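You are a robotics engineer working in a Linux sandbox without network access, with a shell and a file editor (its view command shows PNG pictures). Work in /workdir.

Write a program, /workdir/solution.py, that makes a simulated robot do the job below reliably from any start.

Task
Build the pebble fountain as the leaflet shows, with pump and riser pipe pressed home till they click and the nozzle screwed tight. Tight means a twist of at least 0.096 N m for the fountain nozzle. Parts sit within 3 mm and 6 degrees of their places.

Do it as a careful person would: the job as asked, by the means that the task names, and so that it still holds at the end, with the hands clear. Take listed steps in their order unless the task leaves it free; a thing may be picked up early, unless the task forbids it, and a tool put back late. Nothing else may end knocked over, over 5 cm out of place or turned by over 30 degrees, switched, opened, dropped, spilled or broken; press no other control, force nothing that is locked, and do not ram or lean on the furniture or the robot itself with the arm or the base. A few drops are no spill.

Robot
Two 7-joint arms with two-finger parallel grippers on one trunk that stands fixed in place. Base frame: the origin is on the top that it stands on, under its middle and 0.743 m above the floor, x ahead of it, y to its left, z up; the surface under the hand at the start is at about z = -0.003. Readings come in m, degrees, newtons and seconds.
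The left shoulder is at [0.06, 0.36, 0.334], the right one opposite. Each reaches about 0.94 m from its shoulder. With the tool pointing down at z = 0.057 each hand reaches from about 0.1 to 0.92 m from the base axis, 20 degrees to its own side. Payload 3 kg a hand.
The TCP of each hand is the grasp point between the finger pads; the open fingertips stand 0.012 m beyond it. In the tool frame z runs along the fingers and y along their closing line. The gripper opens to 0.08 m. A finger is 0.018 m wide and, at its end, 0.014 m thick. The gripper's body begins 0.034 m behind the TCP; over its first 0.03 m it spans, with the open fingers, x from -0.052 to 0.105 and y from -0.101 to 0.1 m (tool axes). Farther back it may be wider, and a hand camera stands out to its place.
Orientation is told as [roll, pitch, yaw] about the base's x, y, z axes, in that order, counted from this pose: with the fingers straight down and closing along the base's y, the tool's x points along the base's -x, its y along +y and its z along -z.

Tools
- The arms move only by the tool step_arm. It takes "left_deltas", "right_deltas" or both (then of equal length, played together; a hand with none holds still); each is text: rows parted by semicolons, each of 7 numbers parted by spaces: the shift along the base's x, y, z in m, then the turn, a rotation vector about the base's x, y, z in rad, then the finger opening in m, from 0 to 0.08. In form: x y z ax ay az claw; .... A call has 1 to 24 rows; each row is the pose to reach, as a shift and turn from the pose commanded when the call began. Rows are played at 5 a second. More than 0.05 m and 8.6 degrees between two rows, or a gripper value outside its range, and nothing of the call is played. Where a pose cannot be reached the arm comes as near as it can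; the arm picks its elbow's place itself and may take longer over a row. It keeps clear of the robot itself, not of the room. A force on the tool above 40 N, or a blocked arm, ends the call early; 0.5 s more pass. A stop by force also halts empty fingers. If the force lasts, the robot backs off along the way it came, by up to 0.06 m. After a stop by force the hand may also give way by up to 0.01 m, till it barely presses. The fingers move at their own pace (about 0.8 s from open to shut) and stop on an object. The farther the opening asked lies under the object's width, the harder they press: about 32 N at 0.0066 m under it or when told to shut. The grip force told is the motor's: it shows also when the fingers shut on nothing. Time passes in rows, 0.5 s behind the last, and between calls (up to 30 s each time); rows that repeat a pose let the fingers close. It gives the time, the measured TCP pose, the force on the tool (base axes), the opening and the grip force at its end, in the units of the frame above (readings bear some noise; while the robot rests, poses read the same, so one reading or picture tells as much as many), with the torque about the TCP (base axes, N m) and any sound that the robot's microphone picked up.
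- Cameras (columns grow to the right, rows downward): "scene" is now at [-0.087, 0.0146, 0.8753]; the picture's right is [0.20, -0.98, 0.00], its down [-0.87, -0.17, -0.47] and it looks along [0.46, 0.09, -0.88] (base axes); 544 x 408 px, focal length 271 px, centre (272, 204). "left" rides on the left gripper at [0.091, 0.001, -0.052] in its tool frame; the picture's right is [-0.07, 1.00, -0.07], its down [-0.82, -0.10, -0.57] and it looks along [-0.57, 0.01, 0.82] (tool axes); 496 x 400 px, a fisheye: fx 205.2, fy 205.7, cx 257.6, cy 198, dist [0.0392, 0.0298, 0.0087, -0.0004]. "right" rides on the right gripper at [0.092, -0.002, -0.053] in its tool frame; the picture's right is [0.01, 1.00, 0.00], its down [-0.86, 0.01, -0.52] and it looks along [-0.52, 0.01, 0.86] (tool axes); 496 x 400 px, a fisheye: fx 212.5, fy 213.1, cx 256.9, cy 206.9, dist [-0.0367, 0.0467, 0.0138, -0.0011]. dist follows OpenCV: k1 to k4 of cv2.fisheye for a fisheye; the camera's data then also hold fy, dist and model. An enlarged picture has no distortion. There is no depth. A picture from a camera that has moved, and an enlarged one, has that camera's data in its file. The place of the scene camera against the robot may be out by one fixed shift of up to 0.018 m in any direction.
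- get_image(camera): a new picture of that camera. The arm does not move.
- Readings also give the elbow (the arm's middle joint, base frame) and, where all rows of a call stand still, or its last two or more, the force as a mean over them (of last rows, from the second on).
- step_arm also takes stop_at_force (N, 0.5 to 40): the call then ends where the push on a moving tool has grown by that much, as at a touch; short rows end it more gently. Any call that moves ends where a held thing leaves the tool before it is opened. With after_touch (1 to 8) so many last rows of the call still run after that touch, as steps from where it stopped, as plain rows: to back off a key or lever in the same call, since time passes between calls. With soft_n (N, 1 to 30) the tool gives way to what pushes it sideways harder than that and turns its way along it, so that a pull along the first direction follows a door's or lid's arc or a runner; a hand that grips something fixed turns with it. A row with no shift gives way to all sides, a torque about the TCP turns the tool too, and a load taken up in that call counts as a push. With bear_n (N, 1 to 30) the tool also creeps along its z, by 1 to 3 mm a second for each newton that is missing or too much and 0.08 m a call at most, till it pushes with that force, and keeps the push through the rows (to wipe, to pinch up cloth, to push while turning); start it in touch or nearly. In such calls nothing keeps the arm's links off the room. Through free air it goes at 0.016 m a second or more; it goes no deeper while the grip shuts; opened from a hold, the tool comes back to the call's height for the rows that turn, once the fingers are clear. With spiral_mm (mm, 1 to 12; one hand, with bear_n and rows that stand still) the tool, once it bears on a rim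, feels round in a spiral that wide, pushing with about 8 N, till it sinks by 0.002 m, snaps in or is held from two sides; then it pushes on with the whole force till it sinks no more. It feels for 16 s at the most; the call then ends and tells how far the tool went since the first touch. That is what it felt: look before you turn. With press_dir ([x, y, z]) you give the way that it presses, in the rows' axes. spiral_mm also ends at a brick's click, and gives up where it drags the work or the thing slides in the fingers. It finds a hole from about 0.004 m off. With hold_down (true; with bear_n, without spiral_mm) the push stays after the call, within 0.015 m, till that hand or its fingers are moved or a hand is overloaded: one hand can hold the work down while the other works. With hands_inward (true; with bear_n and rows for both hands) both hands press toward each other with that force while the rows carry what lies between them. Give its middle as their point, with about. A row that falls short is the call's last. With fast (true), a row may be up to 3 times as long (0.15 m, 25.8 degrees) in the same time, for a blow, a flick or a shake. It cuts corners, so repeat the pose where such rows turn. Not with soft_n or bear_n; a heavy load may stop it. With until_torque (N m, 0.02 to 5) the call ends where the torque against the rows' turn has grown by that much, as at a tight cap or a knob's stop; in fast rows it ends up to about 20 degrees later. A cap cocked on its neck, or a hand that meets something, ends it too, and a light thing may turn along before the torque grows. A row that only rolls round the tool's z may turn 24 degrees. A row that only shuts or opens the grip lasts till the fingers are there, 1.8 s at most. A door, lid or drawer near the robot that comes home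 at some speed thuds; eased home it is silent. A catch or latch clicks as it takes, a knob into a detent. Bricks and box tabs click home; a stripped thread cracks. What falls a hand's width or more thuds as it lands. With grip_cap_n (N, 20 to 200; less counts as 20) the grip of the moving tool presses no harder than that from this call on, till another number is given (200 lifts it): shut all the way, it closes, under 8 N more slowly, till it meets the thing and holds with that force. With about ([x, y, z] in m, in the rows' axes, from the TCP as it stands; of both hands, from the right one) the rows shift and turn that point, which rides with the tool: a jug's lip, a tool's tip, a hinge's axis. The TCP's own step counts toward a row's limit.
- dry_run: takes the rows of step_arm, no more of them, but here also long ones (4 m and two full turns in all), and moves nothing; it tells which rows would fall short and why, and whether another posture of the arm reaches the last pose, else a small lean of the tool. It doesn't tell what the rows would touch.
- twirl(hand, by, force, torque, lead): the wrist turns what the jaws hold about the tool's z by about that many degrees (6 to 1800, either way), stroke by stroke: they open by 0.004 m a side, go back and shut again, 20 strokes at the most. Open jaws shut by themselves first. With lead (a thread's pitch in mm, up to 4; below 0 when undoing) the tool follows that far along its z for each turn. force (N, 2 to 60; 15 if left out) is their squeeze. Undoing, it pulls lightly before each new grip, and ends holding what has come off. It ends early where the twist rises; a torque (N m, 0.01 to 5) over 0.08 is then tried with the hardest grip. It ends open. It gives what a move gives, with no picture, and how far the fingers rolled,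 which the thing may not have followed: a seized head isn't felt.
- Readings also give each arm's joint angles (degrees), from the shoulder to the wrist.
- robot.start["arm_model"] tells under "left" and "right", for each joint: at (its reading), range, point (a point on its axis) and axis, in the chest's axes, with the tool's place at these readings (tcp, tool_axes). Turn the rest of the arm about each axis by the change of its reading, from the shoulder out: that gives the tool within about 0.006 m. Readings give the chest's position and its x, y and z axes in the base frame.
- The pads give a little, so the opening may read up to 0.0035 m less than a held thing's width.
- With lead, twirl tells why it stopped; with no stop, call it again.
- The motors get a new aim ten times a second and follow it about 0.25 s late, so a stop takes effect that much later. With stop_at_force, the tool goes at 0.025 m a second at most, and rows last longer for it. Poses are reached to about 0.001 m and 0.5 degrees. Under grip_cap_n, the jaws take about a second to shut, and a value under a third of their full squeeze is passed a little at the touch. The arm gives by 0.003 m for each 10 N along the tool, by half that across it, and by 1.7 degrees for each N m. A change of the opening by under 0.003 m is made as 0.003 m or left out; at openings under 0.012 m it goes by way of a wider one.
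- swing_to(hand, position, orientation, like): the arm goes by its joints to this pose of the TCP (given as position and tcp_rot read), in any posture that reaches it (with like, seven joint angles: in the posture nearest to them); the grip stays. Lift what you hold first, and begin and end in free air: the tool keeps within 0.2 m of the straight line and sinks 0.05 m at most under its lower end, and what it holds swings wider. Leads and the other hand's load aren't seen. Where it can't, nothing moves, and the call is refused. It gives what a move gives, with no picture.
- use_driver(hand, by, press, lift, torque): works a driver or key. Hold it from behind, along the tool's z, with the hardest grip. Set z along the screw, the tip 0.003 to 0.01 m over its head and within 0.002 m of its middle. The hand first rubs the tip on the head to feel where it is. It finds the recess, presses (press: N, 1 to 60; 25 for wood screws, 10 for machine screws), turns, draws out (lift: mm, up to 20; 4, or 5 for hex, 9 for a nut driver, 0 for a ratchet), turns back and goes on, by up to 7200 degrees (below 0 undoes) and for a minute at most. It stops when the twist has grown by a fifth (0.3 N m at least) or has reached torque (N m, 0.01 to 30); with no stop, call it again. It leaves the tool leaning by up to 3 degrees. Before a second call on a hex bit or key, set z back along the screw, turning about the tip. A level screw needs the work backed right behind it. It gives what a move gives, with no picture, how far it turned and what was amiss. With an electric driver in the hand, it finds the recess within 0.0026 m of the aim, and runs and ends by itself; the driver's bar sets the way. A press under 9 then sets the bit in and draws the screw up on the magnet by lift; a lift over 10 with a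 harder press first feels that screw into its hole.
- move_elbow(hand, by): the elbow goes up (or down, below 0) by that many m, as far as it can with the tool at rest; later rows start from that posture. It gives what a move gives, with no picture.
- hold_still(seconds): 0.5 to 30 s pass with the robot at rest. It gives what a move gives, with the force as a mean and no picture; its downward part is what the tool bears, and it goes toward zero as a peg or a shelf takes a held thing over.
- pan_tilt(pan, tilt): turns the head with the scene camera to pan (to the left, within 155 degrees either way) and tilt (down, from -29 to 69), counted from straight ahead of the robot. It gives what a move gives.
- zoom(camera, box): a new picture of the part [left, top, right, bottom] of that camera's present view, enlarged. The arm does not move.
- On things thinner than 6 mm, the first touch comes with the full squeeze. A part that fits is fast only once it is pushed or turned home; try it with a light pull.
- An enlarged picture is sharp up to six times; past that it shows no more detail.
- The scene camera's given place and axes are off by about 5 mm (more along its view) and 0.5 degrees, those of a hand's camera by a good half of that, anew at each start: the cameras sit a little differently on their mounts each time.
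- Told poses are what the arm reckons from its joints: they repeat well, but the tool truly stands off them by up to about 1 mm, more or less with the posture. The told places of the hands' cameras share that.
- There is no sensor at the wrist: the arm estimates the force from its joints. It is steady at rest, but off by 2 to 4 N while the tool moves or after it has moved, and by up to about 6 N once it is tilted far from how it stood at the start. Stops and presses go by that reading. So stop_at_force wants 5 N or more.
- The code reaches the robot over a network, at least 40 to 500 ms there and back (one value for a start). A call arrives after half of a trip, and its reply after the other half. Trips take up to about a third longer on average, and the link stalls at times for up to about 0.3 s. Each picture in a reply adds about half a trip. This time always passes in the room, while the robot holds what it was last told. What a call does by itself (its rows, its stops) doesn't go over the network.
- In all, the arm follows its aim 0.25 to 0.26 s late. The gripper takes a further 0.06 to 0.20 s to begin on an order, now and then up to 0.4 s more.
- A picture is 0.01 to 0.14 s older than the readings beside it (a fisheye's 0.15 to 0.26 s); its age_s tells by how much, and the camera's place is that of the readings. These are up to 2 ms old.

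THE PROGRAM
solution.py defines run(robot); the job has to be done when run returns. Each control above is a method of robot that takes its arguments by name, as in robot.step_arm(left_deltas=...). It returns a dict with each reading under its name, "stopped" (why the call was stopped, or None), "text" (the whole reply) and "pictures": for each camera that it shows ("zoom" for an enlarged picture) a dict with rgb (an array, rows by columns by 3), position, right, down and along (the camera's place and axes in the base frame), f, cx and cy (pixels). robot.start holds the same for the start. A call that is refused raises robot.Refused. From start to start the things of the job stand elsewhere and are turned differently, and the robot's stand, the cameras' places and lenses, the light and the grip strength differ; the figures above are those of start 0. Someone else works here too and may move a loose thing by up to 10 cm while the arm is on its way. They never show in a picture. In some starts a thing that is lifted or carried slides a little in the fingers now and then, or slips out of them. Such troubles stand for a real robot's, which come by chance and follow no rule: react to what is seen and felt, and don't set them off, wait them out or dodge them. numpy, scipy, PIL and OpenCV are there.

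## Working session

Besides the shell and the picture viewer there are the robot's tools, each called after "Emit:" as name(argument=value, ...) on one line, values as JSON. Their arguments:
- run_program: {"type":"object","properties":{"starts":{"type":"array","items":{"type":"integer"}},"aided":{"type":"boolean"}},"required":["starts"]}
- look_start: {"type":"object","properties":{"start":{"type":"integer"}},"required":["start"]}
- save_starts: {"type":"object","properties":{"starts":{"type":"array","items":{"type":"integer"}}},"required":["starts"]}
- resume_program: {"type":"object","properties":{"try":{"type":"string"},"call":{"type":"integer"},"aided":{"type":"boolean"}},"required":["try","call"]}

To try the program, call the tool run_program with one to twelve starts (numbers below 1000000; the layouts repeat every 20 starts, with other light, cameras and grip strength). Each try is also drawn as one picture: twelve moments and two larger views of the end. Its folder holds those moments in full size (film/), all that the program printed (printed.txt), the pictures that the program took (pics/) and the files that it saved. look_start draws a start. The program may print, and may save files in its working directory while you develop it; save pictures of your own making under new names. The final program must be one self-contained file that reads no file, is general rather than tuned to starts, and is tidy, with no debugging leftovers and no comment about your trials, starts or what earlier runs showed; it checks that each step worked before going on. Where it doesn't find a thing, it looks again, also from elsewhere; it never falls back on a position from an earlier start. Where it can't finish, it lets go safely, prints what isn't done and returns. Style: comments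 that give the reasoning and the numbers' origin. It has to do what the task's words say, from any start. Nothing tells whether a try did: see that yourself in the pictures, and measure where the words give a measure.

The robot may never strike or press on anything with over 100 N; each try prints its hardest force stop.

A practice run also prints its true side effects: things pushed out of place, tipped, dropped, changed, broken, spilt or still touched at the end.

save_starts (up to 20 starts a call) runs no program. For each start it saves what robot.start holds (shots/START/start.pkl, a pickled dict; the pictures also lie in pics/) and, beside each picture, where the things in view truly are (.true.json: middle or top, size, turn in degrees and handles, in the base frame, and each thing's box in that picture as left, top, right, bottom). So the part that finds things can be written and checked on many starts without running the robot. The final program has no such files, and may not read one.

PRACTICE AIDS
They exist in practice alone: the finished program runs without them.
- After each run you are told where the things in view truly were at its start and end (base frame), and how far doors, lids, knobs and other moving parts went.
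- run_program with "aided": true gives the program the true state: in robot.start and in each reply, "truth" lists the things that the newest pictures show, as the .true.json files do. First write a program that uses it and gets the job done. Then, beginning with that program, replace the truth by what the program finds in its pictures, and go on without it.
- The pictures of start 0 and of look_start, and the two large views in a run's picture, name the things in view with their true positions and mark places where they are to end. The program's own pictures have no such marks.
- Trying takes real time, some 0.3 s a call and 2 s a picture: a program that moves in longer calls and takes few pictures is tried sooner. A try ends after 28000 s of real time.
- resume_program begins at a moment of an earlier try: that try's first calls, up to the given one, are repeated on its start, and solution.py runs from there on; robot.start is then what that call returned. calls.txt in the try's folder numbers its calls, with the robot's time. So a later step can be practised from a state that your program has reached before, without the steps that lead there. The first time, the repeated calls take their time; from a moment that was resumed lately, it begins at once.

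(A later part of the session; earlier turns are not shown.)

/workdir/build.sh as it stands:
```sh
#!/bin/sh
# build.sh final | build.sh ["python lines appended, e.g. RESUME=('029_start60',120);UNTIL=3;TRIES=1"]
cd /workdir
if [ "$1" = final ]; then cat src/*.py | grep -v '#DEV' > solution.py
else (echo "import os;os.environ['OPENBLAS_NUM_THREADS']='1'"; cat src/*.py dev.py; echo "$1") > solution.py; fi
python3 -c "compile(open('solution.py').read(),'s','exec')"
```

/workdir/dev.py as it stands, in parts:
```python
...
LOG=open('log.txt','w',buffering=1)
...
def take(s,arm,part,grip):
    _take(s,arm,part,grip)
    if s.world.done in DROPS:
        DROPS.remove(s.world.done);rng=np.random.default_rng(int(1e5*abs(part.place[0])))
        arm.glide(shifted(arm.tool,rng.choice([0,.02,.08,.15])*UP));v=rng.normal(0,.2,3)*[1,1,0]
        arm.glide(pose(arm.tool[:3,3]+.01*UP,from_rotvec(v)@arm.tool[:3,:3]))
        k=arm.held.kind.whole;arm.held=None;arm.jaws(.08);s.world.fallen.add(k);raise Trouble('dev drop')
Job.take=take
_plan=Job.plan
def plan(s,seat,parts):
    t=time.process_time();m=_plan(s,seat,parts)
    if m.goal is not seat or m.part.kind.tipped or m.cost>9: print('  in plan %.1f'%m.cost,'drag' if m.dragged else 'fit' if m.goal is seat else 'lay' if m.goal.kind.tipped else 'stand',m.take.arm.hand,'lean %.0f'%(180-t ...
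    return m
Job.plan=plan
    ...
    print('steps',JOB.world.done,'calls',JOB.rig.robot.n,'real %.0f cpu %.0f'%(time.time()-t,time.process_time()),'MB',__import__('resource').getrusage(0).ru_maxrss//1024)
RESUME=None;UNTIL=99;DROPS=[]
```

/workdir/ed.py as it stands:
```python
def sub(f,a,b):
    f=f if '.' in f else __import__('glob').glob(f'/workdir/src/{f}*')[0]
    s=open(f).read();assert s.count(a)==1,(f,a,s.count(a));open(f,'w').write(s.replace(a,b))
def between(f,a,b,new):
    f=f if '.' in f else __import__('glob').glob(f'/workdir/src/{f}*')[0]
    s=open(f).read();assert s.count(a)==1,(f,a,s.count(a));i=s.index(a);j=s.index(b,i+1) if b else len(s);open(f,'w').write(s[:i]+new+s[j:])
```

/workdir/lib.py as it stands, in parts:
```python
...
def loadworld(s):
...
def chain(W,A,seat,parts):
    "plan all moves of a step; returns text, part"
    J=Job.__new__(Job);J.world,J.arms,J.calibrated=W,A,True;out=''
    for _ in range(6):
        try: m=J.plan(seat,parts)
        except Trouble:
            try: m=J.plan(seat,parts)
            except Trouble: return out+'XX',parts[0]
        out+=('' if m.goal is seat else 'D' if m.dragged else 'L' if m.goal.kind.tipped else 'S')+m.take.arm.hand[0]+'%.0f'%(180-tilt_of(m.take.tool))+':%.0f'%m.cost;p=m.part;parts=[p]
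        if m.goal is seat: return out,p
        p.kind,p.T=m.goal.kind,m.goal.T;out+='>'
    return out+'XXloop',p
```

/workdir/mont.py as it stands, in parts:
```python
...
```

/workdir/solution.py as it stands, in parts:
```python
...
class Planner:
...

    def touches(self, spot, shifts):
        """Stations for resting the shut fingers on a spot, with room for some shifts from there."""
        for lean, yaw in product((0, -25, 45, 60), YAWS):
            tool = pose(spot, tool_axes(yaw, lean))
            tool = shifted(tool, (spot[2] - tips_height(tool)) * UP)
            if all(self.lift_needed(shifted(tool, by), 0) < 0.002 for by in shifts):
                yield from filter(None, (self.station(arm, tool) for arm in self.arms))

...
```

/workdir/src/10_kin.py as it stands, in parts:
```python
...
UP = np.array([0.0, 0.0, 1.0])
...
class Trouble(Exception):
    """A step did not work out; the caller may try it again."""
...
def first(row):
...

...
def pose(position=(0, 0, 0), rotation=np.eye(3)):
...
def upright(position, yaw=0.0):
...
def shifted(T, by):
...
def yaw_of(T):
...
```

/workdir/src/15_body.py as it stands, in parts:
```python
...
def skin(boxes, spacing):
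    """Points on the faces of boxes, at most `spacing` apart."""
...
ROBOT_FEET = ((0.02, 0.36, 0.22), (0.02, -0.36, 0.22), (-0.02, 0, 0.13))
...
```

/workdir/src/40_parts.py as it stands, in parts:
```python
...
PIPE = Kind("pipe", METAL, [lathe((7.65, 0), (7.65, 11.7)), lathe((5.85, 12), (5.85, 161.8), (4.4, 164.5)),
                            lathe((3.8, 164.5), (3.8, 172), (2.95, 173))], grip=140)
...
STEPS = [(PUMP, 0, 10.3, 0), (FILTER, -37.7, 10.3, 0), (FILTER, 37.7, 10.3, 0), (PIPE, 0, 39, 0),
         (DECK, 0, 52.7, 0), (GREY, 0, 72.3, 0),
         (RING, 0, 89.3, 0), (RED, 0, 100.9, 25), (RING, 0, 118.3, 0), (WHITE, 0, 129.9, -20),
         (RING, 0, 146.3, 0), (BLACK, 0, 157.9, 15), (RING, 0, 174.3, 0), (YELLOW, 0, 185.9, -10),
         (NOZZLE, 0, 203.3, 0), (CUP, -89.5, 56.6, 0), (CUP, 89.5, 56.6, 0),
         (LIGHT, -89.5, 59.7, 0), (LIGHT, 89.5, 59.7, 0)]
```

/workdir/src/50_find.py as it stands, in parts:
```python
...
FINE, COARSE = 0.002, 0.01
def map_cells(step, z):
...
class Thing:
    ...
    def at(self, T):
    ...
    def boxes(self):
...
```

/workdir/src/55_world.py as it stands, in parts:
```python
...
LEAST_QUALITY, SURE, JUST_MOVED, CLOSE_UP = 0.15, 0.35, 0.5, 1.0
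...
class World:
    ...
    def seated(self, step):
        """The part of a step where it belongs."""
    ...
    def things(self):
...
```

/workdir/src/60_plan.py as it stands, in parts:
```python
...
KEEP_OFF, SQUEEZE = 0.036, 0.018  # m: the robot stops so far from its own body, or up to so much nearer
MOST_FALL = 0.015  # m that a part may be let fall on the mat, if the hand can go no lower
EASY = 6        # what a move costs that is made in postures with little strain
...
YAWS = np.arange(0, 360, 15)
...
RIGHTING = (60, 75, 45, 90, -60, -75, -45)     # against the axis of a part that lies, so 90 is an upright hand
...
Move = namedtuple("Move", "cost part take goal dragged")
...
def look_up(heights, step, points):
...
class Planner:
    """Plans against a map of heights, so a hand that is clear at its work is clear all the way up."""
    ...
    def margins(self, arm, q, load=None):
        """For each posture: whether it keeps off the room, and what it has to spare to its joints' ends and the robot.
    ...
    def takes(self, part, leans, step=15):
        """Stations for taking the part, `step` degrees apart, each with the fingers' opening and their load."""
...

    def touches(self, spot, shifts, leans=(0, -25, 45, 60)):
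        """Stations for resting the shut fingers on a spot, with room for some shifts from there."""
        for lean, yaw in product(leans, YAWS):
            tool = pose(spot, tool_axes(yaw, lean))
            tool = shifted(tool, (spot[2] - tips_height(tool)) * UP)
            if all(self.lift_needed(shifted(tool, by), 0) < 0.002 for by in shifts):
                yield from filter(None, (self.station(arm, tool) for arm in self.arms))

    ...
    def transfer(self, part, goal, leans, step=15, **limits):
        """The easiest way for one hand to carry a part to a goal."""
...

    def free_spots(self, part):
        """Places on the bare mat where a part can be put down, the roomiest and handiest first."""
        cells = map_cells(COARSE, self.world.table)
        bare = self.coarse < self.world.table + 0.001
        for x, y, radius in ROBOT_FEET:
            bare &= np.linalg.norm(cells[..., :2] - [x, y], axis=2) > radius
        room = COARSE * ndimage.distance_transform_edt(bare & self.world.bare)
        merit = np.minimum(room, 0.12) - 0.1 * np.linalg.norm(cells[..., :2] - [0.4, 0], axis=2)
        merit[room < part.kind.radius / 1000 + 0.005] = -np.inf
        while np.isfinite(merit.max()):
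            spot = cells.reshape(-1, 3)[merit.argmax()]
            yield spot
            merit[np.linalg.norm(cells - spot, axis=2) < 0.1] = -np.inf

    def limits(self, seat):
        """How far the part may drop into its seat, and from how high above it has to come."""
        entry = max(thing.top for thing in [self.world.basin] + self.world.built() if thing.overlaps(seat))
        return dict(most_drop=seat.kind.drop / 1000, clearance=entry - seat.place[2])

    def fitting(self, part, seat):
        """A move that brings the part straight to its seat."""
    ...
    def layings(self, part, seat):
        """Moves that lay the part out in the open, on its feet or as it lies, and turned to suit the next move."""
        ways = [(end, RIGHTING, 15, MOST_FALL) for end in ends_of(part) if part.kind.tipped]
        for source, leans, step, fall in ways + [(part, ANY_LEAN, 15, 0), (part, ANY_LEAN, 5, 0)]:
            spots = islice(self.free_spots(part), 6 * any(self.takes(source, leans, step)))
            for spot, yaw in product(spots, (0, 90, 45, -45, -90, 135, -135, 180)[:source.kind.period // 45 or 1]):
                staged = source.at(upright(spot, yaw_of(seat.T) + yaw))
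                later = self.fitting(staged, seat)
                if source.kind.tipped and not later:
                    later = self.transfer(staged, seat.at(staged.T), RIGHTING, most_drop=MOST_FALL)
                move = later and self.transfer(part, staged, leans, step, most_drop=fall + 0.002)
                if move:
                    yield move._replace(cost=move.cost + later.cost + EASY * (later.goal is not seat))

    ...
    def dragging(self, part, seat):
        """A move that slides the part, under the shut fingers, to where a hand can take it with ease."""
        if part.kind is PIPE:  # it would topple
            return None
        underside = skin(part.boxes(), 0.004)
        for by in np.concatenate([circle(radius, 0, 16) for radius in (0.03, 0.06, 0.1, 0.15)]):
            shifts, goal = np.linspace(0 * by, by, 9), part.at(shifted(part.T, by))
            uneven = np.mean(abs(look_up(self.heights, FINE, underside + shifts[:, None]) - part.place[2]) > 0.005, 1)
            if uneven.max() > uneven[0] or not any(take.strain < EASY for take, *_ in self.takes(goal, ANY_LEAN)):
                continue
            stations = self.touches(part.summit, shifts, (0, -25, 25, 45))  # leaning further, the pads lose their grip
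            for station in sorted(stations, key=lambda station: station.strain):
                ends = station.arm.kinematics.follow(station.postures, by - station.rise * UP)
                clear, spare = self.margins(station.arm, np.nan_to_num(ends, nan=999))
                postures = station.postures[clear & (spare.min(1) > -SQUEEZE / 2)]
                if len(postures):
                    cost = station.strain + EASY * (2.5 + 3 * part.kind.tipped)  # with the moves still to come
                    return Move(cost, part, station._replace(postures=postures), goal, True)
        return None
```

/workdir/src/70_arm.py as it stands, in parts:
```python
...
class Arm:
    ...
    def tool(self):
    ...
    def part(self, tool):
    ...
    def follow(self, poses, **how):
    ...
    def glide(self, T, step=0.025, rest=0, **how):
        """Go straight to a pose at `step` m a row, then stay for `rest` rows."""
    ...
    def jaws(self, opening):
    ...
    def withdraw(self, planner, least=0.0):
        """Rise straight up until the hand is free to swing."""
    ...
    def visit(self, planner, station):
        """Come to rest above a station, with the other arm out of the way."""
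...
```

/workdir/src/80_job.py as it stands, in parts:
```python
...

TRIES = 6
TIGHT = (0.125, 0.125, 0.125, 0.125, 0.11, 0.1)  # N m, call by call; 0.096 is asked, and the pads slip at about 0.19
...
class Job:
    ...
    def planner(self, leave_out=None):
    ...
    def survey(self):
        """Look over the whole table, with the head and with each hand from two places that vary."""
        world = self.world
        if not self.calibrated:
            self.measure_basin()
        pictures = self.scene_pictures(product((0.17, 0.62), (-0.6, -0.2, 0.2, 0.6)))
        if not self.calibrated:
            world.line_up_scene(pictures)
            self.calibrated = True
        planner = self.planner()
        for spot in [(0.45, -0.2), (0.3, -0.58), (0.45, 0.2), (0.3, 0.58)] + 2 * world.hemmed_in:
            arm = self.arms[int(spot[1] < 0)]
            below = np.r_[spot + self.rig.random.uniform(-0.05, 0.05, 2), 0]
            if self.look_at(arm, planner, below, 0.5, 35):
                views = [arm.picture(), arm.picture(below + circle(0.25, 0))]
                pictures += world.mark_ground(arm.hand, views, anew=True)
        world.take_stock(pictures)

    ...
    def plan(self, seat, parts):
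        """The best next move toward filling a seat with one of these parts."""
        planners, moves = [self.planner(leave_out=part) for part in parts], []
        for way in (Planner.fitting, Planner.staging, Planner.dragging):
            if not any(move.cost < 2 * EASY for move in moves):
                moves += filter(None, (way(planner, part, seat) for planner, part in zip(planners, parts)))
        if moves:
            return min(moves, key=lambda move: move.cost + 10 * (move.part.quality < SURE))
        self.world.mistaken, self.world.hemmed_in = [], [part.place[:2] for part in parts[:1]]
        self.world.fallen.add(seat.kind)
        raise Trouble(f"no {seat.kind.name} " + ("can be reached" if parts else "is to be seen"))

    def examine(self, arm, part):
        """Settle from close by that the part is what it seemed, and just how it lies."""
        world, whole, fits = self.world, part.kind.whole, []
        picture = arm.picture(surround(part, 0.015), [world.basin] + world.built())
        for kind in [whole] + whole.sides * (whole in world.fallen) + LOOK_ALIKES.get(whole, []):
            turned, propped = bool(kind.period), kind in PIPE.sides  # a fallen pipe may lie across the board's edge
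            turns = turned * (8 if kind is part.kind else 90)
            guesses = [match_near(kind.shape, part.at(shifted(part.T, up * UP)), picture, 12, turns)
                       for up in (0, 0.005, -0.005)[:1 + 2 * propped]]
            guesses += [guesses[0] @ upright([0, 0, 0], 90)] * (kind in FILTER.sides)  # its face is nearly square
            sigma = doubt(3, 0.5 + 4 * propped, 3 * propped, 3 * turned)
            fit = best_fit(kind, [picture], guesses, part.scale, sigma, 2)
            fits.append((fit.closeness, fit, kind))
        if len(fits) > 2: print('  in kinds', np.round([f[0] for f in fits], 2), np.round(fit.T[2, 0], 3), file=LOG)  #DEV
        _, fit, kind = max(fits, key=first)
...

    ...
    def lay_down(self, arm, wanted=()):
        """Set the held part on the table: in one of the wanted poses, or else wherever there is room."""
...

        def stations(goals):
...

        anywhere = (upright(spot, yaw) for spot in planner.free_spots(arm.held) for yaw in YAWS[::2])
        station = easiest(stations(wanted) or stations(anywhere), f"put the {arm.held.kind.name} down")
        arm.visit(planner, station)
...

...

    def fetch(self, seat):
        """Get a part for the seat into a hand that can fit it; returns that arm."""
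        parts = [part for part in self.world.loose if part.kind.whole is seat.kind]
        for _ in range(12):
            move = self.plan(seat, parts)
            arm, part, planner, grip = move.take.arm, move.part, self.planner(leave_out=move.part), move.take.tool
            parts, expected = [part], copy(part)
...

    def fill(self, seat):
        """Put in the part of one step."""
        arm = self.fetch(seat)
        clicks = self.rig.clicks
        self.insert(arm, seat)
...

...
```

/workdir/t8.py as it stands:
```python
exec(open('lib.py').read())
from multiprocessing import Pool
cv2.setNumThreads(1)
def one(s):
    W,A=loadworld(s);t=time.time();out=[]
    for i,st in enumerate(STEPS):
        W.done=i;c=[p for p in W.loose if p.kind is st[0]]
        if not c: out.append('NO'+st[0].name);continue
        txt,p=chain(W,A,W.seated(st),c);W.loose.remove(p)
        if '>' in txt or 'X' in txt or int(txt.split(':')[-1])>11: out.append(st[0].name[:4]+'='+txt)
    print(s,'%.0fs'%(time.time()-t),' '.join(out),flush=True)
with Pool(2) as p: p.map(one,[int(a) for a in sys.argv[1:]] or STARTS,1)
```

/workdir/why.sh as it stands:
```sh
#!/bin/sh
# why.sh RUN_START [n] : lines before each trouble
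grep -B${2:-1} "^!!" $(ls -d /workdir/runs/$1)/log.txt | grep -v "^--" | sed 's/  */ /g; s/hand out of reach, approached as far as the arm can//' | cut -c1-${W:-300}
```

```bash
cd /workdir && cat > tmp/e.py <<'E'
from ed import *
sub('60','''    def touches(self, spot, shifts, leans=(0, -25, 45, 60)):''','''    def touches(self, spot, shifts):''')
sub('60','''product(leans, YAWS)''','''product((0, -25, 25, 45, 60), YAWS)''')
sub('60','''            stations = self.touches(part.summit, shifts, (0, -25, 25, 45))  # leaning further, the pads lose their grip
            for station in sorted(stations, key=lambda station: station.strain):''','''            # The more the fingers lean, the sooner they slide off.
            for station in sorted(self.touches(part.summit, shifts), key=lambda at: at.strain + 10 * at.tool[2, 2]):''')
E
./py tmp/e.py; cat > tmp/y.py <<'E'
from lib import *
for s in (40,43,46,48,52):
    W,A=loadworld(s)
    for st in STEPS[:4]: W.loose.remove(next(p for p in W.loose if p.kind is st[0]))
    W.done=3;seat=W.seated(STEPS[3]);p=Thing(PIPE.sides[0],upright([.28,-.43,W.table],20),W.scale);pl=Planner(W,A)
    for spot in islice(pl.free_spots(p),5):
        out=[];t=time.time()
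        for yaw in range(0,360,45):
            q=p.at(upright(spot,yaw));m=pl.fitting(q,seat);m2=pl.transfer(q,seat.at(q.T),RIGHTING,most_drop=MOST_FALL)
            out.append('%d/%s/%s'%(len(list(pl.takes(q.whole,RIGHTING))),m and round(m.cost) or '-',m2 and round(m2.cost) or '-'))
        print(s,spot[:2],*out,'%.0fs'%(time.time()-t))
E
./py tmp/y.py
```

```text
40 [0.73 0.37] 0/-/- 0/-/- 0/-/- 3/6/6 3/6/6 3/7/7 0/-/- 0/-/- 1s
43 [ 0.18 -0.68] 3/8/8 3/9/9 3/10/10 3/11/11 3/9/9 3/8/8 3/7/7 3/8/8 2s
43 [ 0.31 -0.67] 3/8/8 3/8/8 3/9/9 3/8/8 3/8/8 3/7/7 3/7/7 3/7/7 1s
43 [-0.07  0.69] 2/11/11 2/11/12 3/9/9 3/9/8 3/9/8 3/10/10 3/11/11 3/10/10 2s
43 [-0.08  0.79] 1/11/12 1/10/11 3/9/9 3/8/9 3/8/8 3/8/9 3/8/9 1/9/10 1s
43 [-0.09  0.89] 1/11/12 1/13/14 3/9/10 3/8/9 3/8/9 3/8/8 3/8/8 1/9/10 2s
46 [0.16 0.67] 2/11/12 3/8/8 1/10/10 1/10/10 3/10/10 3/11/11 0/-/- 3/9/9 2s
48 [0.75 0.44] 0/-/- 0/-/- 0/-/- 0/-/- 3/6/6 3/6/7 0/-/- 0/-/- 1s
48 [0.29 1.09] 0/-/- 0/-/- 0/-/- 0/-/- 0/-/- 0/-/- 0/-/- 0/-/- 1s
52 [0.56 0.42] 0/-/- 0/-/- 0/-/- 3/6/6 3/6/6 3/7/7 3/8/8 0/-/- 1s
52 [0.55 0.52] 0/-/- 0/-/- 0/-/- 1/7/8 3/6/7 3/7/7 3/8/8 0/-/- 1s
52 [-0.08  0.87] 0/-/- 0/-/- 0/-/- 3/8/9 3/7/8 3/7/8 3/7/9 1/8/10 1s
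```

```bash
cd /workdir && cat > tmp/e.py <<'E'
from ed import *
between('60','    def free_spots(self, part):','    def limits(','''    def laid_out(self, part, yaws):
        """The part put down on bare mat, turned in each of some ways; the roomiest and handiest places first."""
        cells = map_cells(COARSE, self.world.table)
        bare = (self.coarse < self.world.table + 0.001) & self.world.bare
        for x, y, radius in ROBOT_FEET:
            bare &= np.linalg.norm(cells[..., :2] - [x, y], axis=2) > radius
        room = COARSE * ndimage.distance_transform_edt(bare)
        merit = np.minimum(room, 0.11) - 0.12 * np.linalg.norm(cells[..., :2] - [0.4, 0], axis=2)
        merit[room < 0.02] = -np.inf
        while np.isfinite(merit.max()):
            spot = cells.reshape(-1, 3)[merit.argmax()]
            merit[np.linalg.norm(cells - spot, axis=2) < 0.1] = -np.inf
            for laid in (part.at(upright(spot, yaw)) for yaw in yaws):
                if look_up(room, COARSE, skin(laid.boxes(), COARSE)).min() > 0:
                    yield laid

''')
between('60','            spots = islice(self.free_spots','                later = self.fitting','''            turns = np.array([0, 90, 45, -45, -90, 135, -135, 180])[:source.kind.period // 45 or 1]
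            most = 8 * len(turns) * any(self.takes(source, leans, step))
            for staged in islice(self.laid_out(source, yaw_of(seat.T) + turns), most):
''')
sub('80','''        anywhere = (upright(spot, yaw) for spot in planner.free_spots(arm.held) for yaw in YAWS[::2])
''','''        anywhere = (laid.T for laid in planner.laid_out(arm.held, YAWS[::2]))
''')
between('80','        if moves:\n','    def examine(','''        return min(moves, key=lambda move: move.cost + 10 * (move.part.quality < SURE), default=None)

    def make_room(self, seat, parts):
        """No move serves. First look again, from more sides; then put a part that lies in the way aside."""
        world = self.world
        places, world.hemmed_in = world.hemmed_in, []
        for place in places:
            for other in sorted(world.loose, key=lambda thing: np.linalg.norm(thing.place - place))[1:4]:
                its_seat = world.seated(next(step for step in STEPS[world.done:] if step[0] is other.kind.whole))
                if self.plan(its_seat, [other]):
                    self.lay_down(self.fetch(its_seat, [other]))
                    return
        world.mistaken, world.hemmed_in = [], [part.place for part in parts[:1]]
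        world.fallen.add(seat.kind)
        raise Trouble(f"no {seat.kind.name} " + ("can be reached" if parts else "is to be seen"))

''')
sub('80','''(0.3, 0.58)] + 2 * world.hemmed_in:''','''(0.3, 0.58)] + 2 * world.hemmed_in:''')
sub('80','''below = np.r_[spot + self''','''below = np.r_[spot[:2] + self''')
sub('80','''    def fetch(self, seat):
        """Get a part for the seat into a hand that can fit it; returns that arm."""
        parts = [part for part in self.world.loose if part.kind.whole is seat.kind]
        for _ in range(12):
            move = self.plan(seat, parts)
''','''    def fetch(self, seat, parts):
        """Get one of the parts into a hand that can fit it; returns that arm."""
        for _ in range(12):
            move = self.plan(seat, parts)
            if not move:
                self.make_room(seat, parts)
                continue
''')
sub('80','''        arm = self.fetch(seat)
''','''        arm = self.fetch(seat, [part for part in self.world.loose if part.kind.whole is seat.kind])
''')
sub('80','TRIES = 6','TRIES = 8')
sub('dev.py','''    if m.goal is not seat or''','''    if not m: print('  in plan none',seat.kind.name,file=LOG)
    elif m.goal is not seat or''')
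between('lib.py','        try: m=J.plan(seat,parts)\n        except Trouble:\n            try','        out+=','''        m=J.plan(seat,parts) or W.fallen.add(seat.kind) or J.plan(seat,parts)
        if not m:
            for o in sorted(W.loose,key=lambda t:np.linalg.norm(t.place-parts[0].place))[1:4]:
                if J.plan(W.seated(next(s for s in STEPS if s[0] is o.kind.whole)),[o]): break
            else: return out+'XX',parts[0]
            W.loose.remove(o);out+='(-%s)>'%o.kind.name;p=parts[0];continue
''')
# drops over chosen places
between('dev.py','    if s.world.done in DROPS:','Job.take=take','''    if s.world.done in DROPS:
        W=s.world;DROPS.remove(W.done);rng=np.random.default_rng(int(1e7*abs(part.place[0])))
        if rng.random()>PDROP: return
        if rng.random()<PFAR:
            pl=s.planner();arm.withdraw(pl);to=arm.tool[:3,3]+rng.uniform(.3,.9)*(W.basin.place-arm.tool[:3,3])
            to[2]=max(arm.tool[2,3],max(t.top for t in W.things())+.04+arm.tool[2,3]-arm.part(arm.tool).place[2])
            st=pl.station(arm,pose(to,arm.tool[:3,:3]),0,arm.load)
            if st: arm.visit(pl,st)
        else: arm.glide(shifted(arm.tool,rng.choice([0,.02,.06])*UP))
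        k=arm.held.kind.whole;arm.held=None;arm.jaws(.08);W.fallen.add(k);raise Trouble('dev drop %s at %s'%(k.name,arm.tool[:3,3]))
''')
sub('dev.py','RESUME=None;','PDROP=1;PFAR=.5;RESUME=None;')
E
./py tmp/e.py; ./py t8.py 48 42; ./build.sh
```

```text
48 20s filt=Sr20:14>r0:4 red =(-nozzle)>Dr0:18>l45:5 NOnozzle
42 52s filt=Sr10:13>l0:4 filt=Dr60:18>Sr45:18>l0:4 cup=l45:13
```

```bash
cd /workdir && cat > tmp/e.py <<'E'
from ed import *
between('60','            # The more the fingers lean','        return None\n\0' if 0 else None,'''            # The more the fingers lean, the sooner they slide off.
            rated = [(at.strain + 10 * (1 + at.tool[2, 2]), at) for at in self.touches(part.summit, shifts)]
            for cost, station in sorted(rated, key=first):
                ends = station.arm.kinematics.follow(station.postures, by - station.rise * UP)
                clear, spare = self.margins(station.arm, np.nan_to_num(ends, nan=999))
                postures = station.postures[clear & (spare.min(1) > -SQUEEZE / 2)]
                if len(postures):
                    cost += EASY * (2.5 + 3 * part.kind.tipped)  # for the moves still to come
                    return Move(cost, part, station._replace(postures=postures), goal, True)
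        return None
''')
E
./py tmp/e.py; ./build.sh
```

```text
(no output)
```

Emit:
run_program(starts=[100,102,104,108,111,118])

```text
start 100: the program ran to its end; ended at 1676 s after 935 calls; force stops 0; side effects: none; picture: runs/046_start100/film.png
truly, at the start (base frame, m): fountain basin middle [0.407, 0.141, 0.028], turned -100.0 degrees; filter cartridge middle [0.433, 0.315, 0.014], turned -65.0 degrees; filter cartridge middle [0.248, 0.255, 0.014], turned 7.0 degrees; fountain deck middle [0.295, 0.474, 0.007], turned -22.0 degrees; candle cup middle [0.118, -0.174, 0.004], turned -132.0 degrees; tea light middle [0.478, -0.278, 0.005], turned -15.0 degrees; candle cup middle [0.297, -0.242, 0.004], turned 72.0 degrees; tea light middle [0.246, 0.032, 0.005], turned 12.0 degrees; grey pebble middle [0.361, -0.141, 0.006], turned 149.0 degrees; spacer ring middle [0.496, 0.598, 0.003], turned -51.0 degrees; red pebble middle [0.183, -0.261, 0.006], turned -8.0 degrees; spacer ring middle [0.652, 0.47, 0.003], turned 73.0 degrees; white pebble middle [0.506, -0.078, 0.006], turned 171.0 degrees; spacer ring middle [0.679, 0.259, 0.003], turned 88.0 degrees; black pebble middle [0.519, 0.063, 0.006], turned -14.0 degrees; spacer ring middle [0.287, 0.141, 0.003], turned -160.0 degrees
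truly, at the end (base frame, m): fountain basin middle [0.407, 0.141, 0.028], turned -100.0 degrees; fountain deck middle [0.407, 0.141, 0.059], turned -100.0 degrees; candle cup middle [0.391, 0.054, 0.06], turned 143.0 degrees; tea light middle [0.39, 0.054, 0.065], turned 84.0 degrees; candle cup middle [0.422, 0.228, 0.06], turned 76.0 degrees; tea light middle [0.422, 0.228, 0.065], turned 137.0 degrees; grey pebble middle [0.407, 0.141, 0.078], turned -100.0 degrees; red pebble middle [0.407, 0.14, 0.107], turned -75.0 degrees; white pebble middle [0.406, 0.142, 0.135], turned -120.0 degrees; black pebble middle [0.406, 0.142, 0.163], turned -85.0 degrees; yellow pebble middle [0.407, 0.142, 0.191], turned -110.0 degrees; fountain nozzle middle [0.407, 0.141, 0.212], turned 95.0 degrees
the deck slipped out of the fingers
the white pebble slipped out of the fingers
the ring slipped out of the fingers
the cup is no longer where it was
The fountain is built.
steps 19 calls 935 real 1525 cpu 184 MB 481

start 102: the program ran to its end; ended at 2060 s after 1115 calls; force stops 0; side effects: none; picture: runs/046_start102/film.png
truly, at the start (base frame, m): fountain basin middle [0.367, -0.01, 0.024], turned -91.0 degrees; filter cartridge middle [0.111, 0.184, 0.01], turned 76.0 degrees; filter cartridge middle [0.185, -0.439, 0.01], turned 149.0 degrees; fountain deck middle [0.235, 0.338, 0.003], turned -102.0 degrees; candle cup middle [0.525, -0.012, -0.001], turned -158.0 degrees; tea light middle [0.488, -0.104, 0.001], turned -155.0 degrees; candle cup middle [0.176, -0.298, -0.001], turned -75.0 degrees; tea light middle [0.552, -0.313, 0.001], turned -140.0 degrees; grey pebble middle [0.413, -0.482, 0.002], turned 54.0 degrees; spacer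 ring middle [0.462, 0.237, 0.009], turned 5.0 degrees; red pebble middle [0.301, -0.227, 0.002], turned 93.0 degrees; spacer ring middle [0.547, 0.209, -0.001], turned 115.0 degrees; white pebble middle [0.437, -0.295, 0.001], turned -123.0 degrees; spacer ring middle [0.481, 0.105, -0.001], turned 130.0 degrees; black pebble middle [0.187, -0.025, 0.001], turned -109.0 degrees; spacer ring middle [0.569, 0.086, -0.001], turned 100.0 degrees
truly, at the end (base frame, m): fountain basin middle [0.367, -0.01, 0.024], turned -91.0 degrees; fountain deck middle [0.366, -0.01, 0.056], turned -91.0 degrees; candle cup middle [0.369, 0.08, 0.056], turned -144.0 degrees; tea light middle [0.368, 0.08, 0.062], turned 24.0 degrees; candle cup middle [0.364, -0.1, 0.056], turned -167.0 degrees; tea light middle [0.364, -0.101, 0.062], turned 53.0 degrees; grey pebble middle [0.367, -0.011, 0.075], turned -91.0 degrees; red pebble middle [0.367, -0.011, 0.104], turned -66.0 degrees; white pebble middle [0.366, -0.01, 0.133], turned -111.0 degrees; spacer ring middle [0.367, -0.01, 0.147], turned -171.0 degrees; black pebble middle [0.367, -0.009, 0.162], turned -76.0 degrees; yellow pebble middle [0.367, -0.009, 0.19], turned -101.0 degrees; fountain nozzle middle [0.367, -0.01, 0.211], turned -30.0 degrees; centre column middle [0.507, 0.53, 0.067], turned 93.0 degrees
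the fingers did not close on the ring
the left hand fell short: out of reach
the left hand fell short: out of reach
the left hand fell short: out of reach
the left hand fell short: out of reach
the left hand fell short: out of reach
The fountain is built.
steps 19 calls 1115 real 1978 cpu 378 MB 482

start 104: the program ran to its end; ended at 1358 s after 664 calls; force stops 0; side effects: none; picture: runs/046_start104/film.png
truly, at the start (base frame, m): fountain basin middle [0.227, 0.113, 0.025], turned 5.0 degrees; filter cartridge middle [0.021, 0.199, 0.01], turned 131.0 degrees; filter cartridge middle [0.093, -0.111, 0.01], turned 179.0 degrees; fountain deck middle [0.21, 0.339, 0.004], turned -77.0 degrees; candle cup middle [0.46, -0.204, 0.0], turned -47.0 degrees; tea light middle [0.25, -0.037, 0.002], turned -12.0 degrees; candle cup middle [0.41, -0.281, 0.0], turned 4.0 degrees; tea light middle [0.43, 0.034, 0.002], turned -91.0 degrees; grey pebble middle [0.297, -0.156, 0.003], turned -87.0 degrees; spacer ring middle [0.317, 0.509, 0.0], turned 162.0 degrees; red pebble middle [0.45, -0.113, 0.003], turned 151.0 degrees; spacer ring middle [0.344, 0.434, 0.009], turned -46.0 degrees; white pebble middle [0.307, -0.273, 0.002], turned -51.0 degrees; spacer ring middle [0.459, 0.278, 0.0], turned -49.0 degrees; black pebble middle [0.122, -0.237, 0.002], turned 14.0 degrees; spacer ring middle [0.513, 0.427, 0.0], turned -62.0 degrees
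truly, at the end (base frame, m): fountain basin middle [0.227, 0.113, 0.025], turned 5.0 degrees; filter cartridge middle [0.19, 0.11, 0.02], turned -175.0 degrees; filter cartridge middle [0.265, 0.117, 0.02], turned -174.0 degrees; fountain deck middle [0.221, 0.306, 0.004], turned -82.0 degrees; candle cup middle [0.46, -0.204, 0.0], turned -47.0 degrees; tea light middle [0.25, -0.037, 0.002], turned -12.0 degrees; candle cup middle [0.41, -0.281, 0.0], turned 4.0 degrees; tea light middle [0.43, 0.034, 0.002], turned -91.0 degrees; grey pebble middle [0.297, -0.156, 0.003], turned -87.0 degrees; spacer ring middle [0.317, 0.509, 0.0], turned 162.0 degrees; red pebble middle [0.45, -0.113, 0.003], turned 151.0 degrees; spacer ring middle [0.519, 0.14, 0.0], turned 74.0 degrees; white pebble middle [0.307, -0.273, 0.002], turned -51.0 degrees; spacer ring middle [0.43, 0.13, 0.0], turned -20.0 degrees; black pebble middle [0.122, -0.237, 0.002], turned 14.0 degrees; spacer ring middle [0.513, 0.427, 0.0], turned -62.0 degrees
the right hand fell short: out of reach
the deck slipped out of the fingers
no deck can be reached
no deck can be reached
the deck slipped out of the fingers
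no deck is to be seen
no deck is to be seen
no deck is to be seen
no deck is to be seen
Not done: deck, grey pebble, ring, red pebble, ring, white pebble, ring, black pebble, ring, yellow pebble, nozzle, cup, cup, tea light, tea light
steps 4 calls 664 real 1361 cpu 499 MB 589

start 108: the program ran to its end; ended at 1785 s after 1064 calls; force stops 0; side effects: none; picture: runs/046_start108/film.png
truly, at the start (base frame, m): fountain basin middle [0.41, 0.115, 0.026], turned -106.0 degrees; filter cartridge middle [0.271, -0.083, 0.011], turned 108.0 degrees; filter cartridge middle [0.187, 0.28, 0.011], turned 65.0 degrees; fountain deck middle [0.238, 0.52, 0.004], turned 81.0 degrees; candle cup middle [0.417, -0.08, 0.0], turned 173.0 degrees; tea light middle [0.405, -0.207, 0.002], turned -169.0 degrees; candle cup middle [0.497, -0.12, 0.0], turned 26.0 degrees; tea light middle [0.385, -0.326, 0.002], turned 112.0 degrees; grey pebble middle [0.286, -0.274, 0.003], turned -109.0 degrees; spacer ring middle [0.349, 0.296, 0.0], turned -160.0 degrees; red pebble middle [0.533, 0.067, 0.003], turned 38.0 degrees; spacer ring middle [0.466, 0.46, 0.01], turned -32.0 degrees; white pebble middle [0.094, 0.094, 0.002], turned 51.0 degrees; spacer ring middle [0.734, 0.317, 0.0], turned 177.0 degrees; black pebble middle [0.183, -0.246, 0.002], turned -162.0 degrees; spacer ring middle [0.636, 0.248, 0.0], turned -50.0 degrees
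truly, at the end (base frame, m): fountain basin middle [0.409, 0.115, 0.026], turned -106.0 degrees; fountain deck middle [0.409, 0.114, 0.057], turned 75.0 degrees; candle cup middle [0.434, 0.202, 0.058], turned -23.0 degrees; tea light middle [0.434, 0.202, 0.063], turned 7.0 degrees; candle cup middle [0.386, 0.026, 0.058], turned 73.0 degrees; tea light middle [0.386, 0.025, 0.063], turned 39.0 degrees; grey pebble middle [0.41, 0.113, 0.076], turned -105.0 degrees; spacer ring middle [0.409, 0.114, 0.178], turned 94.0 degrees; red pebble middle [0.41, 0.113, 0.106], turned -80.0 degrees; white pebble middle [0.409, 0.115, 0.135], turned -126.0 degrees; black pebble middle [0.41, 0.115, 0.164], turned -90.0 degrees; yellow pebble middle [0.41, 0.115, 0.192], turned -115.0 degrees; fountain nozzle middle [0.409, 0.115, 0.213], turned -116.0 degrees
the fingers did not close on the filter
no red pebble can be reached
the right hand fell short: stopped in row 7 (right hand): the held thing left the tool; the commanded pose is now the measured one
the black pebble slipped out of the fingers
the black pebble slipped out of the fingers
The fountain is built.
steps 19 calls 1064 real 1618 cpu 220 MB 563

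start 111: the program ran to its end; ended at 1954 s after 951 calls; force stops 0; side effects: none; picture: runs/046_start111/film.png
truly, at the start (base frame, m): fountain basin middle [0.314, 0.058, 0.024], turned -92.0 degrees; filter cartridge middle [0.45, -0.109, 0.009], turned 92.0 degrees; filter cartridge middle [0.187, -0.029, 0.009], turned -93.0 degrees; fountain deck middle [0.281, 0.336, 0.002], turned -89.0 degrees; candle cup middle [0.172, -0.26, -0.001], turned 153.0 degrees; tea light middle [0.461, 0.192, 0.0], turned -29.0 degrees; candle cup middle [0.474, -0.259, -0.001], turned 142.0 degrees; tea light middle [0.442, -0.339, 0.0], turned 160.0 degrees; grey pebble middle [0.328, -0.257, 0.001], turned -84.0 degrees; spacer ring middle [0.571, 0.408, -0.002], turned -141.0 degrees; red pebble middle [0.199, -0.145, 0.001], turned -92.0 degrees; spacer ring middle [0.517, 0.153, -0.002], turned -147.0 degrees; white pebble middle [0.362, -0.161, 0.001], turned -92.0 degrees; black pebble middle [0.226, -0.428, 0.001], turned 147.0 degrees; spacer ring middle [0.638, 0.145, -0.002], turned -122.0 degrees; yellow pebble middle [0.08, -0.186, 0.0], turned -105.0 degrees
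truly, at the end (base frame, m): fountain basin middle [0.34, 0.027, 0.024], turned -92.0 degrees; fountain deck middle [0.34, 0.027, 0.055], turned -92.0 degrees; candle cup middle [0.172, -0.26, -0.001], turned 153.0 degrees; tea light middle [0.461, 0.192, 0.0], turned -29.0 degrees; candle cup middle [0.474, -0.259, -0.001], turned 142.0 degrees; tea light middle [0.442, -0.339, 0.0], turned 160.0 degrees; grey pebble middle [0.34, 0.026, 0.074], turned -92.0 degrees; red pebble middle [0.34, 0.025, 0.103], turned -67.0 degrees; white pebble middle [0.338, 0.027, 0.132], turned -112.0 degrees; spacer ring middle [0.076, 0.241, -0.002], turned 141.0 degrees; black pebble middle [0.339, 0.027, 0.16], turned -77.0 degrees; yellow pebble middle [0.08, -0.186, 0.0], turned -105.0 degrees; riser pipe middle [0.34, 0.027, 0.119], turned -71.0 degrees; fountain nozzle middle [0.458, 0.038, 0.004], turned 109.0 degrees
the views of the basin do not agree
the right hand fell short: out of reach
the left hand fell short: out of reach
the right hand fell short: out of reach
the right hand fell short: out of reach
the right hand fell short: out of reach
the left hand fell short: out of reach
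the left hand fell short: out of reach
the right hand fell short: out of reach
Not done: ring, yellow pebble, nozzle, cup, cup, tea light, tea light
steps 12 calls 951 real 4898 cpu 3670 MB 531

start 118: the program ran to its end; ended at 1729 s after 952 calls; force stops 0; side effects: none; picture: runs/046_start118/film.png
truly, at the start (base frame, m): fountain basin middle [0.369, 0.103, 0.021], turned -101.0 degrees; filter cartridge middle [0.235, 0.169, 0.007], turned -109.0 degrees; filter cartridge middle [0.252, -0.101, 0.007], turned 114.0 degrees; fountain deck middle [0.315, 0.423, 0.0], turned -104.0 degrees; candle cup middle [0.491, -0.023, -0.003], turned 159.0 degrees; tea light middle [0.449, -0.317, -0.002], turned -26.0 degrees; candle cup middle [0.19, 0.009, -0.003], turned -170.0 degrees; tea light middle [0.522, 0.17, -0.002], turned -65.0 degrees; grey pebble middle [0.327, -0.183, -0.001], turned 113.0 degrees; spacer ring middle [0.627, 0.29, -0.004], turned 174.0 degrees; red pebble middle [0.091, -0.219, -0.001], turned -11.0 degrees; spacer ring middle [0.681, 0.454, -0.004], turned -147.0 degrees; white pebble middle [0.196, -0.301, -0.001], turned -179.0 degrees; spacer ring middle [0.197, 0.356, -0.004], turned -117.0 degrees; black pebble middle [0.334, -0.343, -0.001], turned -83.0 degrees; spacer ring middle [0.5, 0.118, -0.004], turned 68.0 degrees
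truly, at the end (base frame, m): fountain basin middle [0.369, 0.103, 0.021], turned -101.0 degrees; fountain deck middle [0.369, 0.104, 0.051], turned -101.0 degrees; candle cup middle [0.352, 0.018, 0.052], turned 161.0 degrees; tea light middle [0.352, 0.018, 0.057], turned -172.0 degrees; candle cup middle [0.385, 0.189, 0.052], turned 178.0 degrees; tea light middle [0.385, 0.189, 0.057], turned -62.0 degrees; grey pebble middle [0.369, 0.102, 0.069], turned -101.0 degrees; red pebble middle [0.369, 0.102, 0.098], turned -76.0 degrees; white pebble middle [0.369, 0.104, 0.126], turned -121.0 degrees; spacer ring middle [0.369, 0.104, 0.167], turned 47.0 degrees; black pebble middle [0.369, 0.105, 0.153], turned -86.0 degrees; spacer ring middle [0.369, 0.104, 0.139], turned 56.0 degrees; yellow pebble middle [0.37, 0.104, 0.18], turned -111.0 degrees; fountain nozzle middle [0.369, 0.103, 0.201], turned 54.0 degrees
the left hand fell short: out of reach
the left hand fell short: out of reach
the red pebble slipped out of the fingers
The fountain is built.
steps 19 calls 952 real 1620 cpu 226 MB 484
```

```bash
cd /workdir && for s in 102 104 108 111 118; do echo "--- $s"; W=230 ./why.sh "046*$s" 1 | grep -v "^==" | cut -c1-230; done
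```

```text
--- 102
376 660 jaws<take<take<fetch l [464.8 235.3 18.8] F [-0.5, 1.3, 1.7] w 0.0299 
!! the fingers did not close on the ring
784 1443 move<take<take l [ 179.3 -297.1 51.2] F [-0.8, 2.2, 1.0] w 0.053 {'left ': "row 1 (row 1: the arm would meet the robot's body; short by 0.019 m and 0.0 degrees)"}
!! the left hand fell short: out of reach
826 1533 move<take<take l [ 177.2 -295.2 49.8] F [-0.4, 1.7, 1.4] w 0.053 {'left ': "row 1 (row 1: the arm would meet the robot's body; short by 0.017 m and 0.0 degrees)"}
!! the left hand fell short: out of reach
865 1606 move<take<take l [ 178. -295.5 49.3] F [-1.7, 3.2, 0.6] w 0.053 {'left ': "row 1 (row 1: the arm would meet the robot's body; short by 0.017 m and 0.0 degrees)"}
!! the left hand fell short: out of reach
911 1695 move<take<take l [ 177.4 -296.2 94.6] F [-0.9, 2.9, 0.3] w 0.053 {'left ': "row 1 (row 1: the arm would meet the robot's body; short by 0.021 m and 0.0 degrees)"}
!! the left hand fell short: out of reach
952 1785 move<take<take l [ 178.5 -297.9 94.7] F [-1.0, 1.6, 3.0] w 0.053 {'left ': "row 1 (row 1: the arm would meet the robot's body; short by 0.021 m and 0.0 degrees)"}
!! the left hand fell short: out of reach
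--- 104
207 397 move<take<take r [ 20.7 198.5 111.2] F [0.8, 0.3, 1.1] w 0.0429 {'right ': "row 1 (row 1: the arm would meet the robot's body; short by 0.02 m and 0.0 degrees)"}
!! the right hand fell short: out of reach
380 758 withdraw<travel<visit r [212.7 337.3 120.8] F [1.9, 0.0, 0.0] w 0.0 STOP stopped in row 4 (right hand): the held thing left the tool; the comma 
!! the deck slipped out of the fingers
 in plan none deck
!! no deck can be reached
 in plan none deck
!! no deck can be reached
518 1064 withdraw<travel<visit r [218.8 319.2 128.8] F [0.3, 0.2, 0.7] w 0.0 STOP stopped in row 4 (right hand): the held thing left the tool; the comma 
!! the deck slipped out of the fingers
 in plan none deck
!! no deck is to be seen
 in plan none deck
!! no deck is to be seen
 in plan none deck
!! no deck is to be seen
 in plan none deck
!! no deck is to be seen
--- 108
129 203 jaws<take<take<fetch l [270.9 -82.3 21.8] F [1.2, 0.0, 1.6] w 0.0433 
!! the fingers did not close on the filter
 in plan none red pebble
!! no red pebble can be reached
711 1172 move<rise<take r [ 184.7 -246. 49.5] F [-1.4, 3.0, 1.9] w 0.0289 STOP stopped in row 7 (right hand): the held thing left the tool; the comma 
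!! the right hand fell short: stopped in row 7 (right hand): the held thing left the tool; the commanded pose is now the measured one
712 1174 swing_to<travel<visit<lay_down<free_hands r [ 293.7 -219.3 59.3] F [-2.5, 2.1, 1.0] w 0.0 
!! the black pebble slipped out of the fingers
753 1238 swing_to<travel<visit<insert l [ 290.6 -189.3 111.2] F [2.9, -0.7, 2.1] w 0.0 STOP stopped (left hand): the held thing left the tool; the commanded pose 
!! the black pebble slipped out of the fingers
--- 111
 in cal [313.09 56.62 4.6 -92.15 0.98 -0.06 0.52] 0.978 [-3.54 -0.44 -2.96] 9.9
!! the views of the basin do not agree
650 1168 move<take<take r [ 76.4 240. 90. ] F [0.1, -0.7, 2.7] w 0.0296 {'right ': "row 1 (row 1: the arm would meet the robot's body; short by 0.02 m and 0.0 degrees)"}
!! the right hand fell short: out of reach
692 1283 move<take<take l [ 77. 239.5 47.3] F [2.0, 0.6, 3.7] w 0.03 {'left ': "row 1 (row 1: the arm would meet the robot's body; short by 0.017 m and 0.0 degrees)"}
!! the left hand fell short: out of reach
737 1393 move<take<take r [ 78.3 238.6 45.3] F [1.1, -0.1, 3.6] w 0.0302 {'right ': "row 1 (row 1: the arm would meet the robot's body; short by 0.015 m and 0.0 degrees)"}
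!! the right hand fell short: out of reach
779 1504 move<take<take r [ 77.3 239.6 88.5] F [1.3, -1.4, 2.4] w 0.0298 {'right ': "row 1 (row 1: the arm would meet the robot's body; short by 0.019 m and 0.0 degrees)"}
!! the right hand fell short: out of reach
821 1618 move<take<take r [ 76.5 238.6 90.4] F [0.8, -2.6, 2.6] w 0.0294 {'right ': "row 1 (row 1: the arm would meet the robot's body; short by 0.02 m and 0.0 degrees)"}
!! the right hand fell short: out of reach
865 1733 move<take<take l [ 76.2 238.8 46.6] F [1.1, 0.3, 4.7] w 0.0302 {'left ': "row 1 (row 1: the arm would meet the robot's body; short by 0.016 m and 0.0 degrees)"}
!! the left hand fell short: out of reach
904 1839 move<take<take l [ 77.3 238.6 47.6] F [1.7, 0.4, 2.3] w 0.03 {'left ': "row 1 (row 1: the arm would meet the robot's body; short by 0.017 m and 0.0 degrees)"}
!! the left hand fell short: out of reach
949 1948 move<take<take r [ 81.7 238.3 99.3] F [-0.2, -0.7, 4.1] w 0.03 {'right ': "row 1 (row 1: the arm would meet the robot's body; short by 0.023 m and 0.0 degrees)"}
!! the right hand fell short: out of reach
--- 118
362 618 move<take<take l [ 154.5 -218.2 97.4] F [-3.0, -1.8, 1.2] w 0.058 {'left ': "row 1 (row 1: the arm would meet the robot's body; short by 0.021 m and 0.0 degrees)"}
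!! the left hand fell short: out of reach
405 697 move<take<take l [ 154.3 -219.9 96. ] F [-3.2, -2.2, 1.3] w 0.058 {'left ': "row 1 (row 1: the arm would meet the robot's body; short by 0.02 m and 0.0 degrees)"}
!! the left hand fell short: out of reach
470 818 swing_to<travel<visit<insert r [ 450.2 -461.2 387.6] F [0.0, -0.9, -1.9] w 0.0 STOP stopped (right hand): the held thing left the tool; the commanded pose {'heard': 'thud'}
!! the red pebble slipped out of the fingers
```

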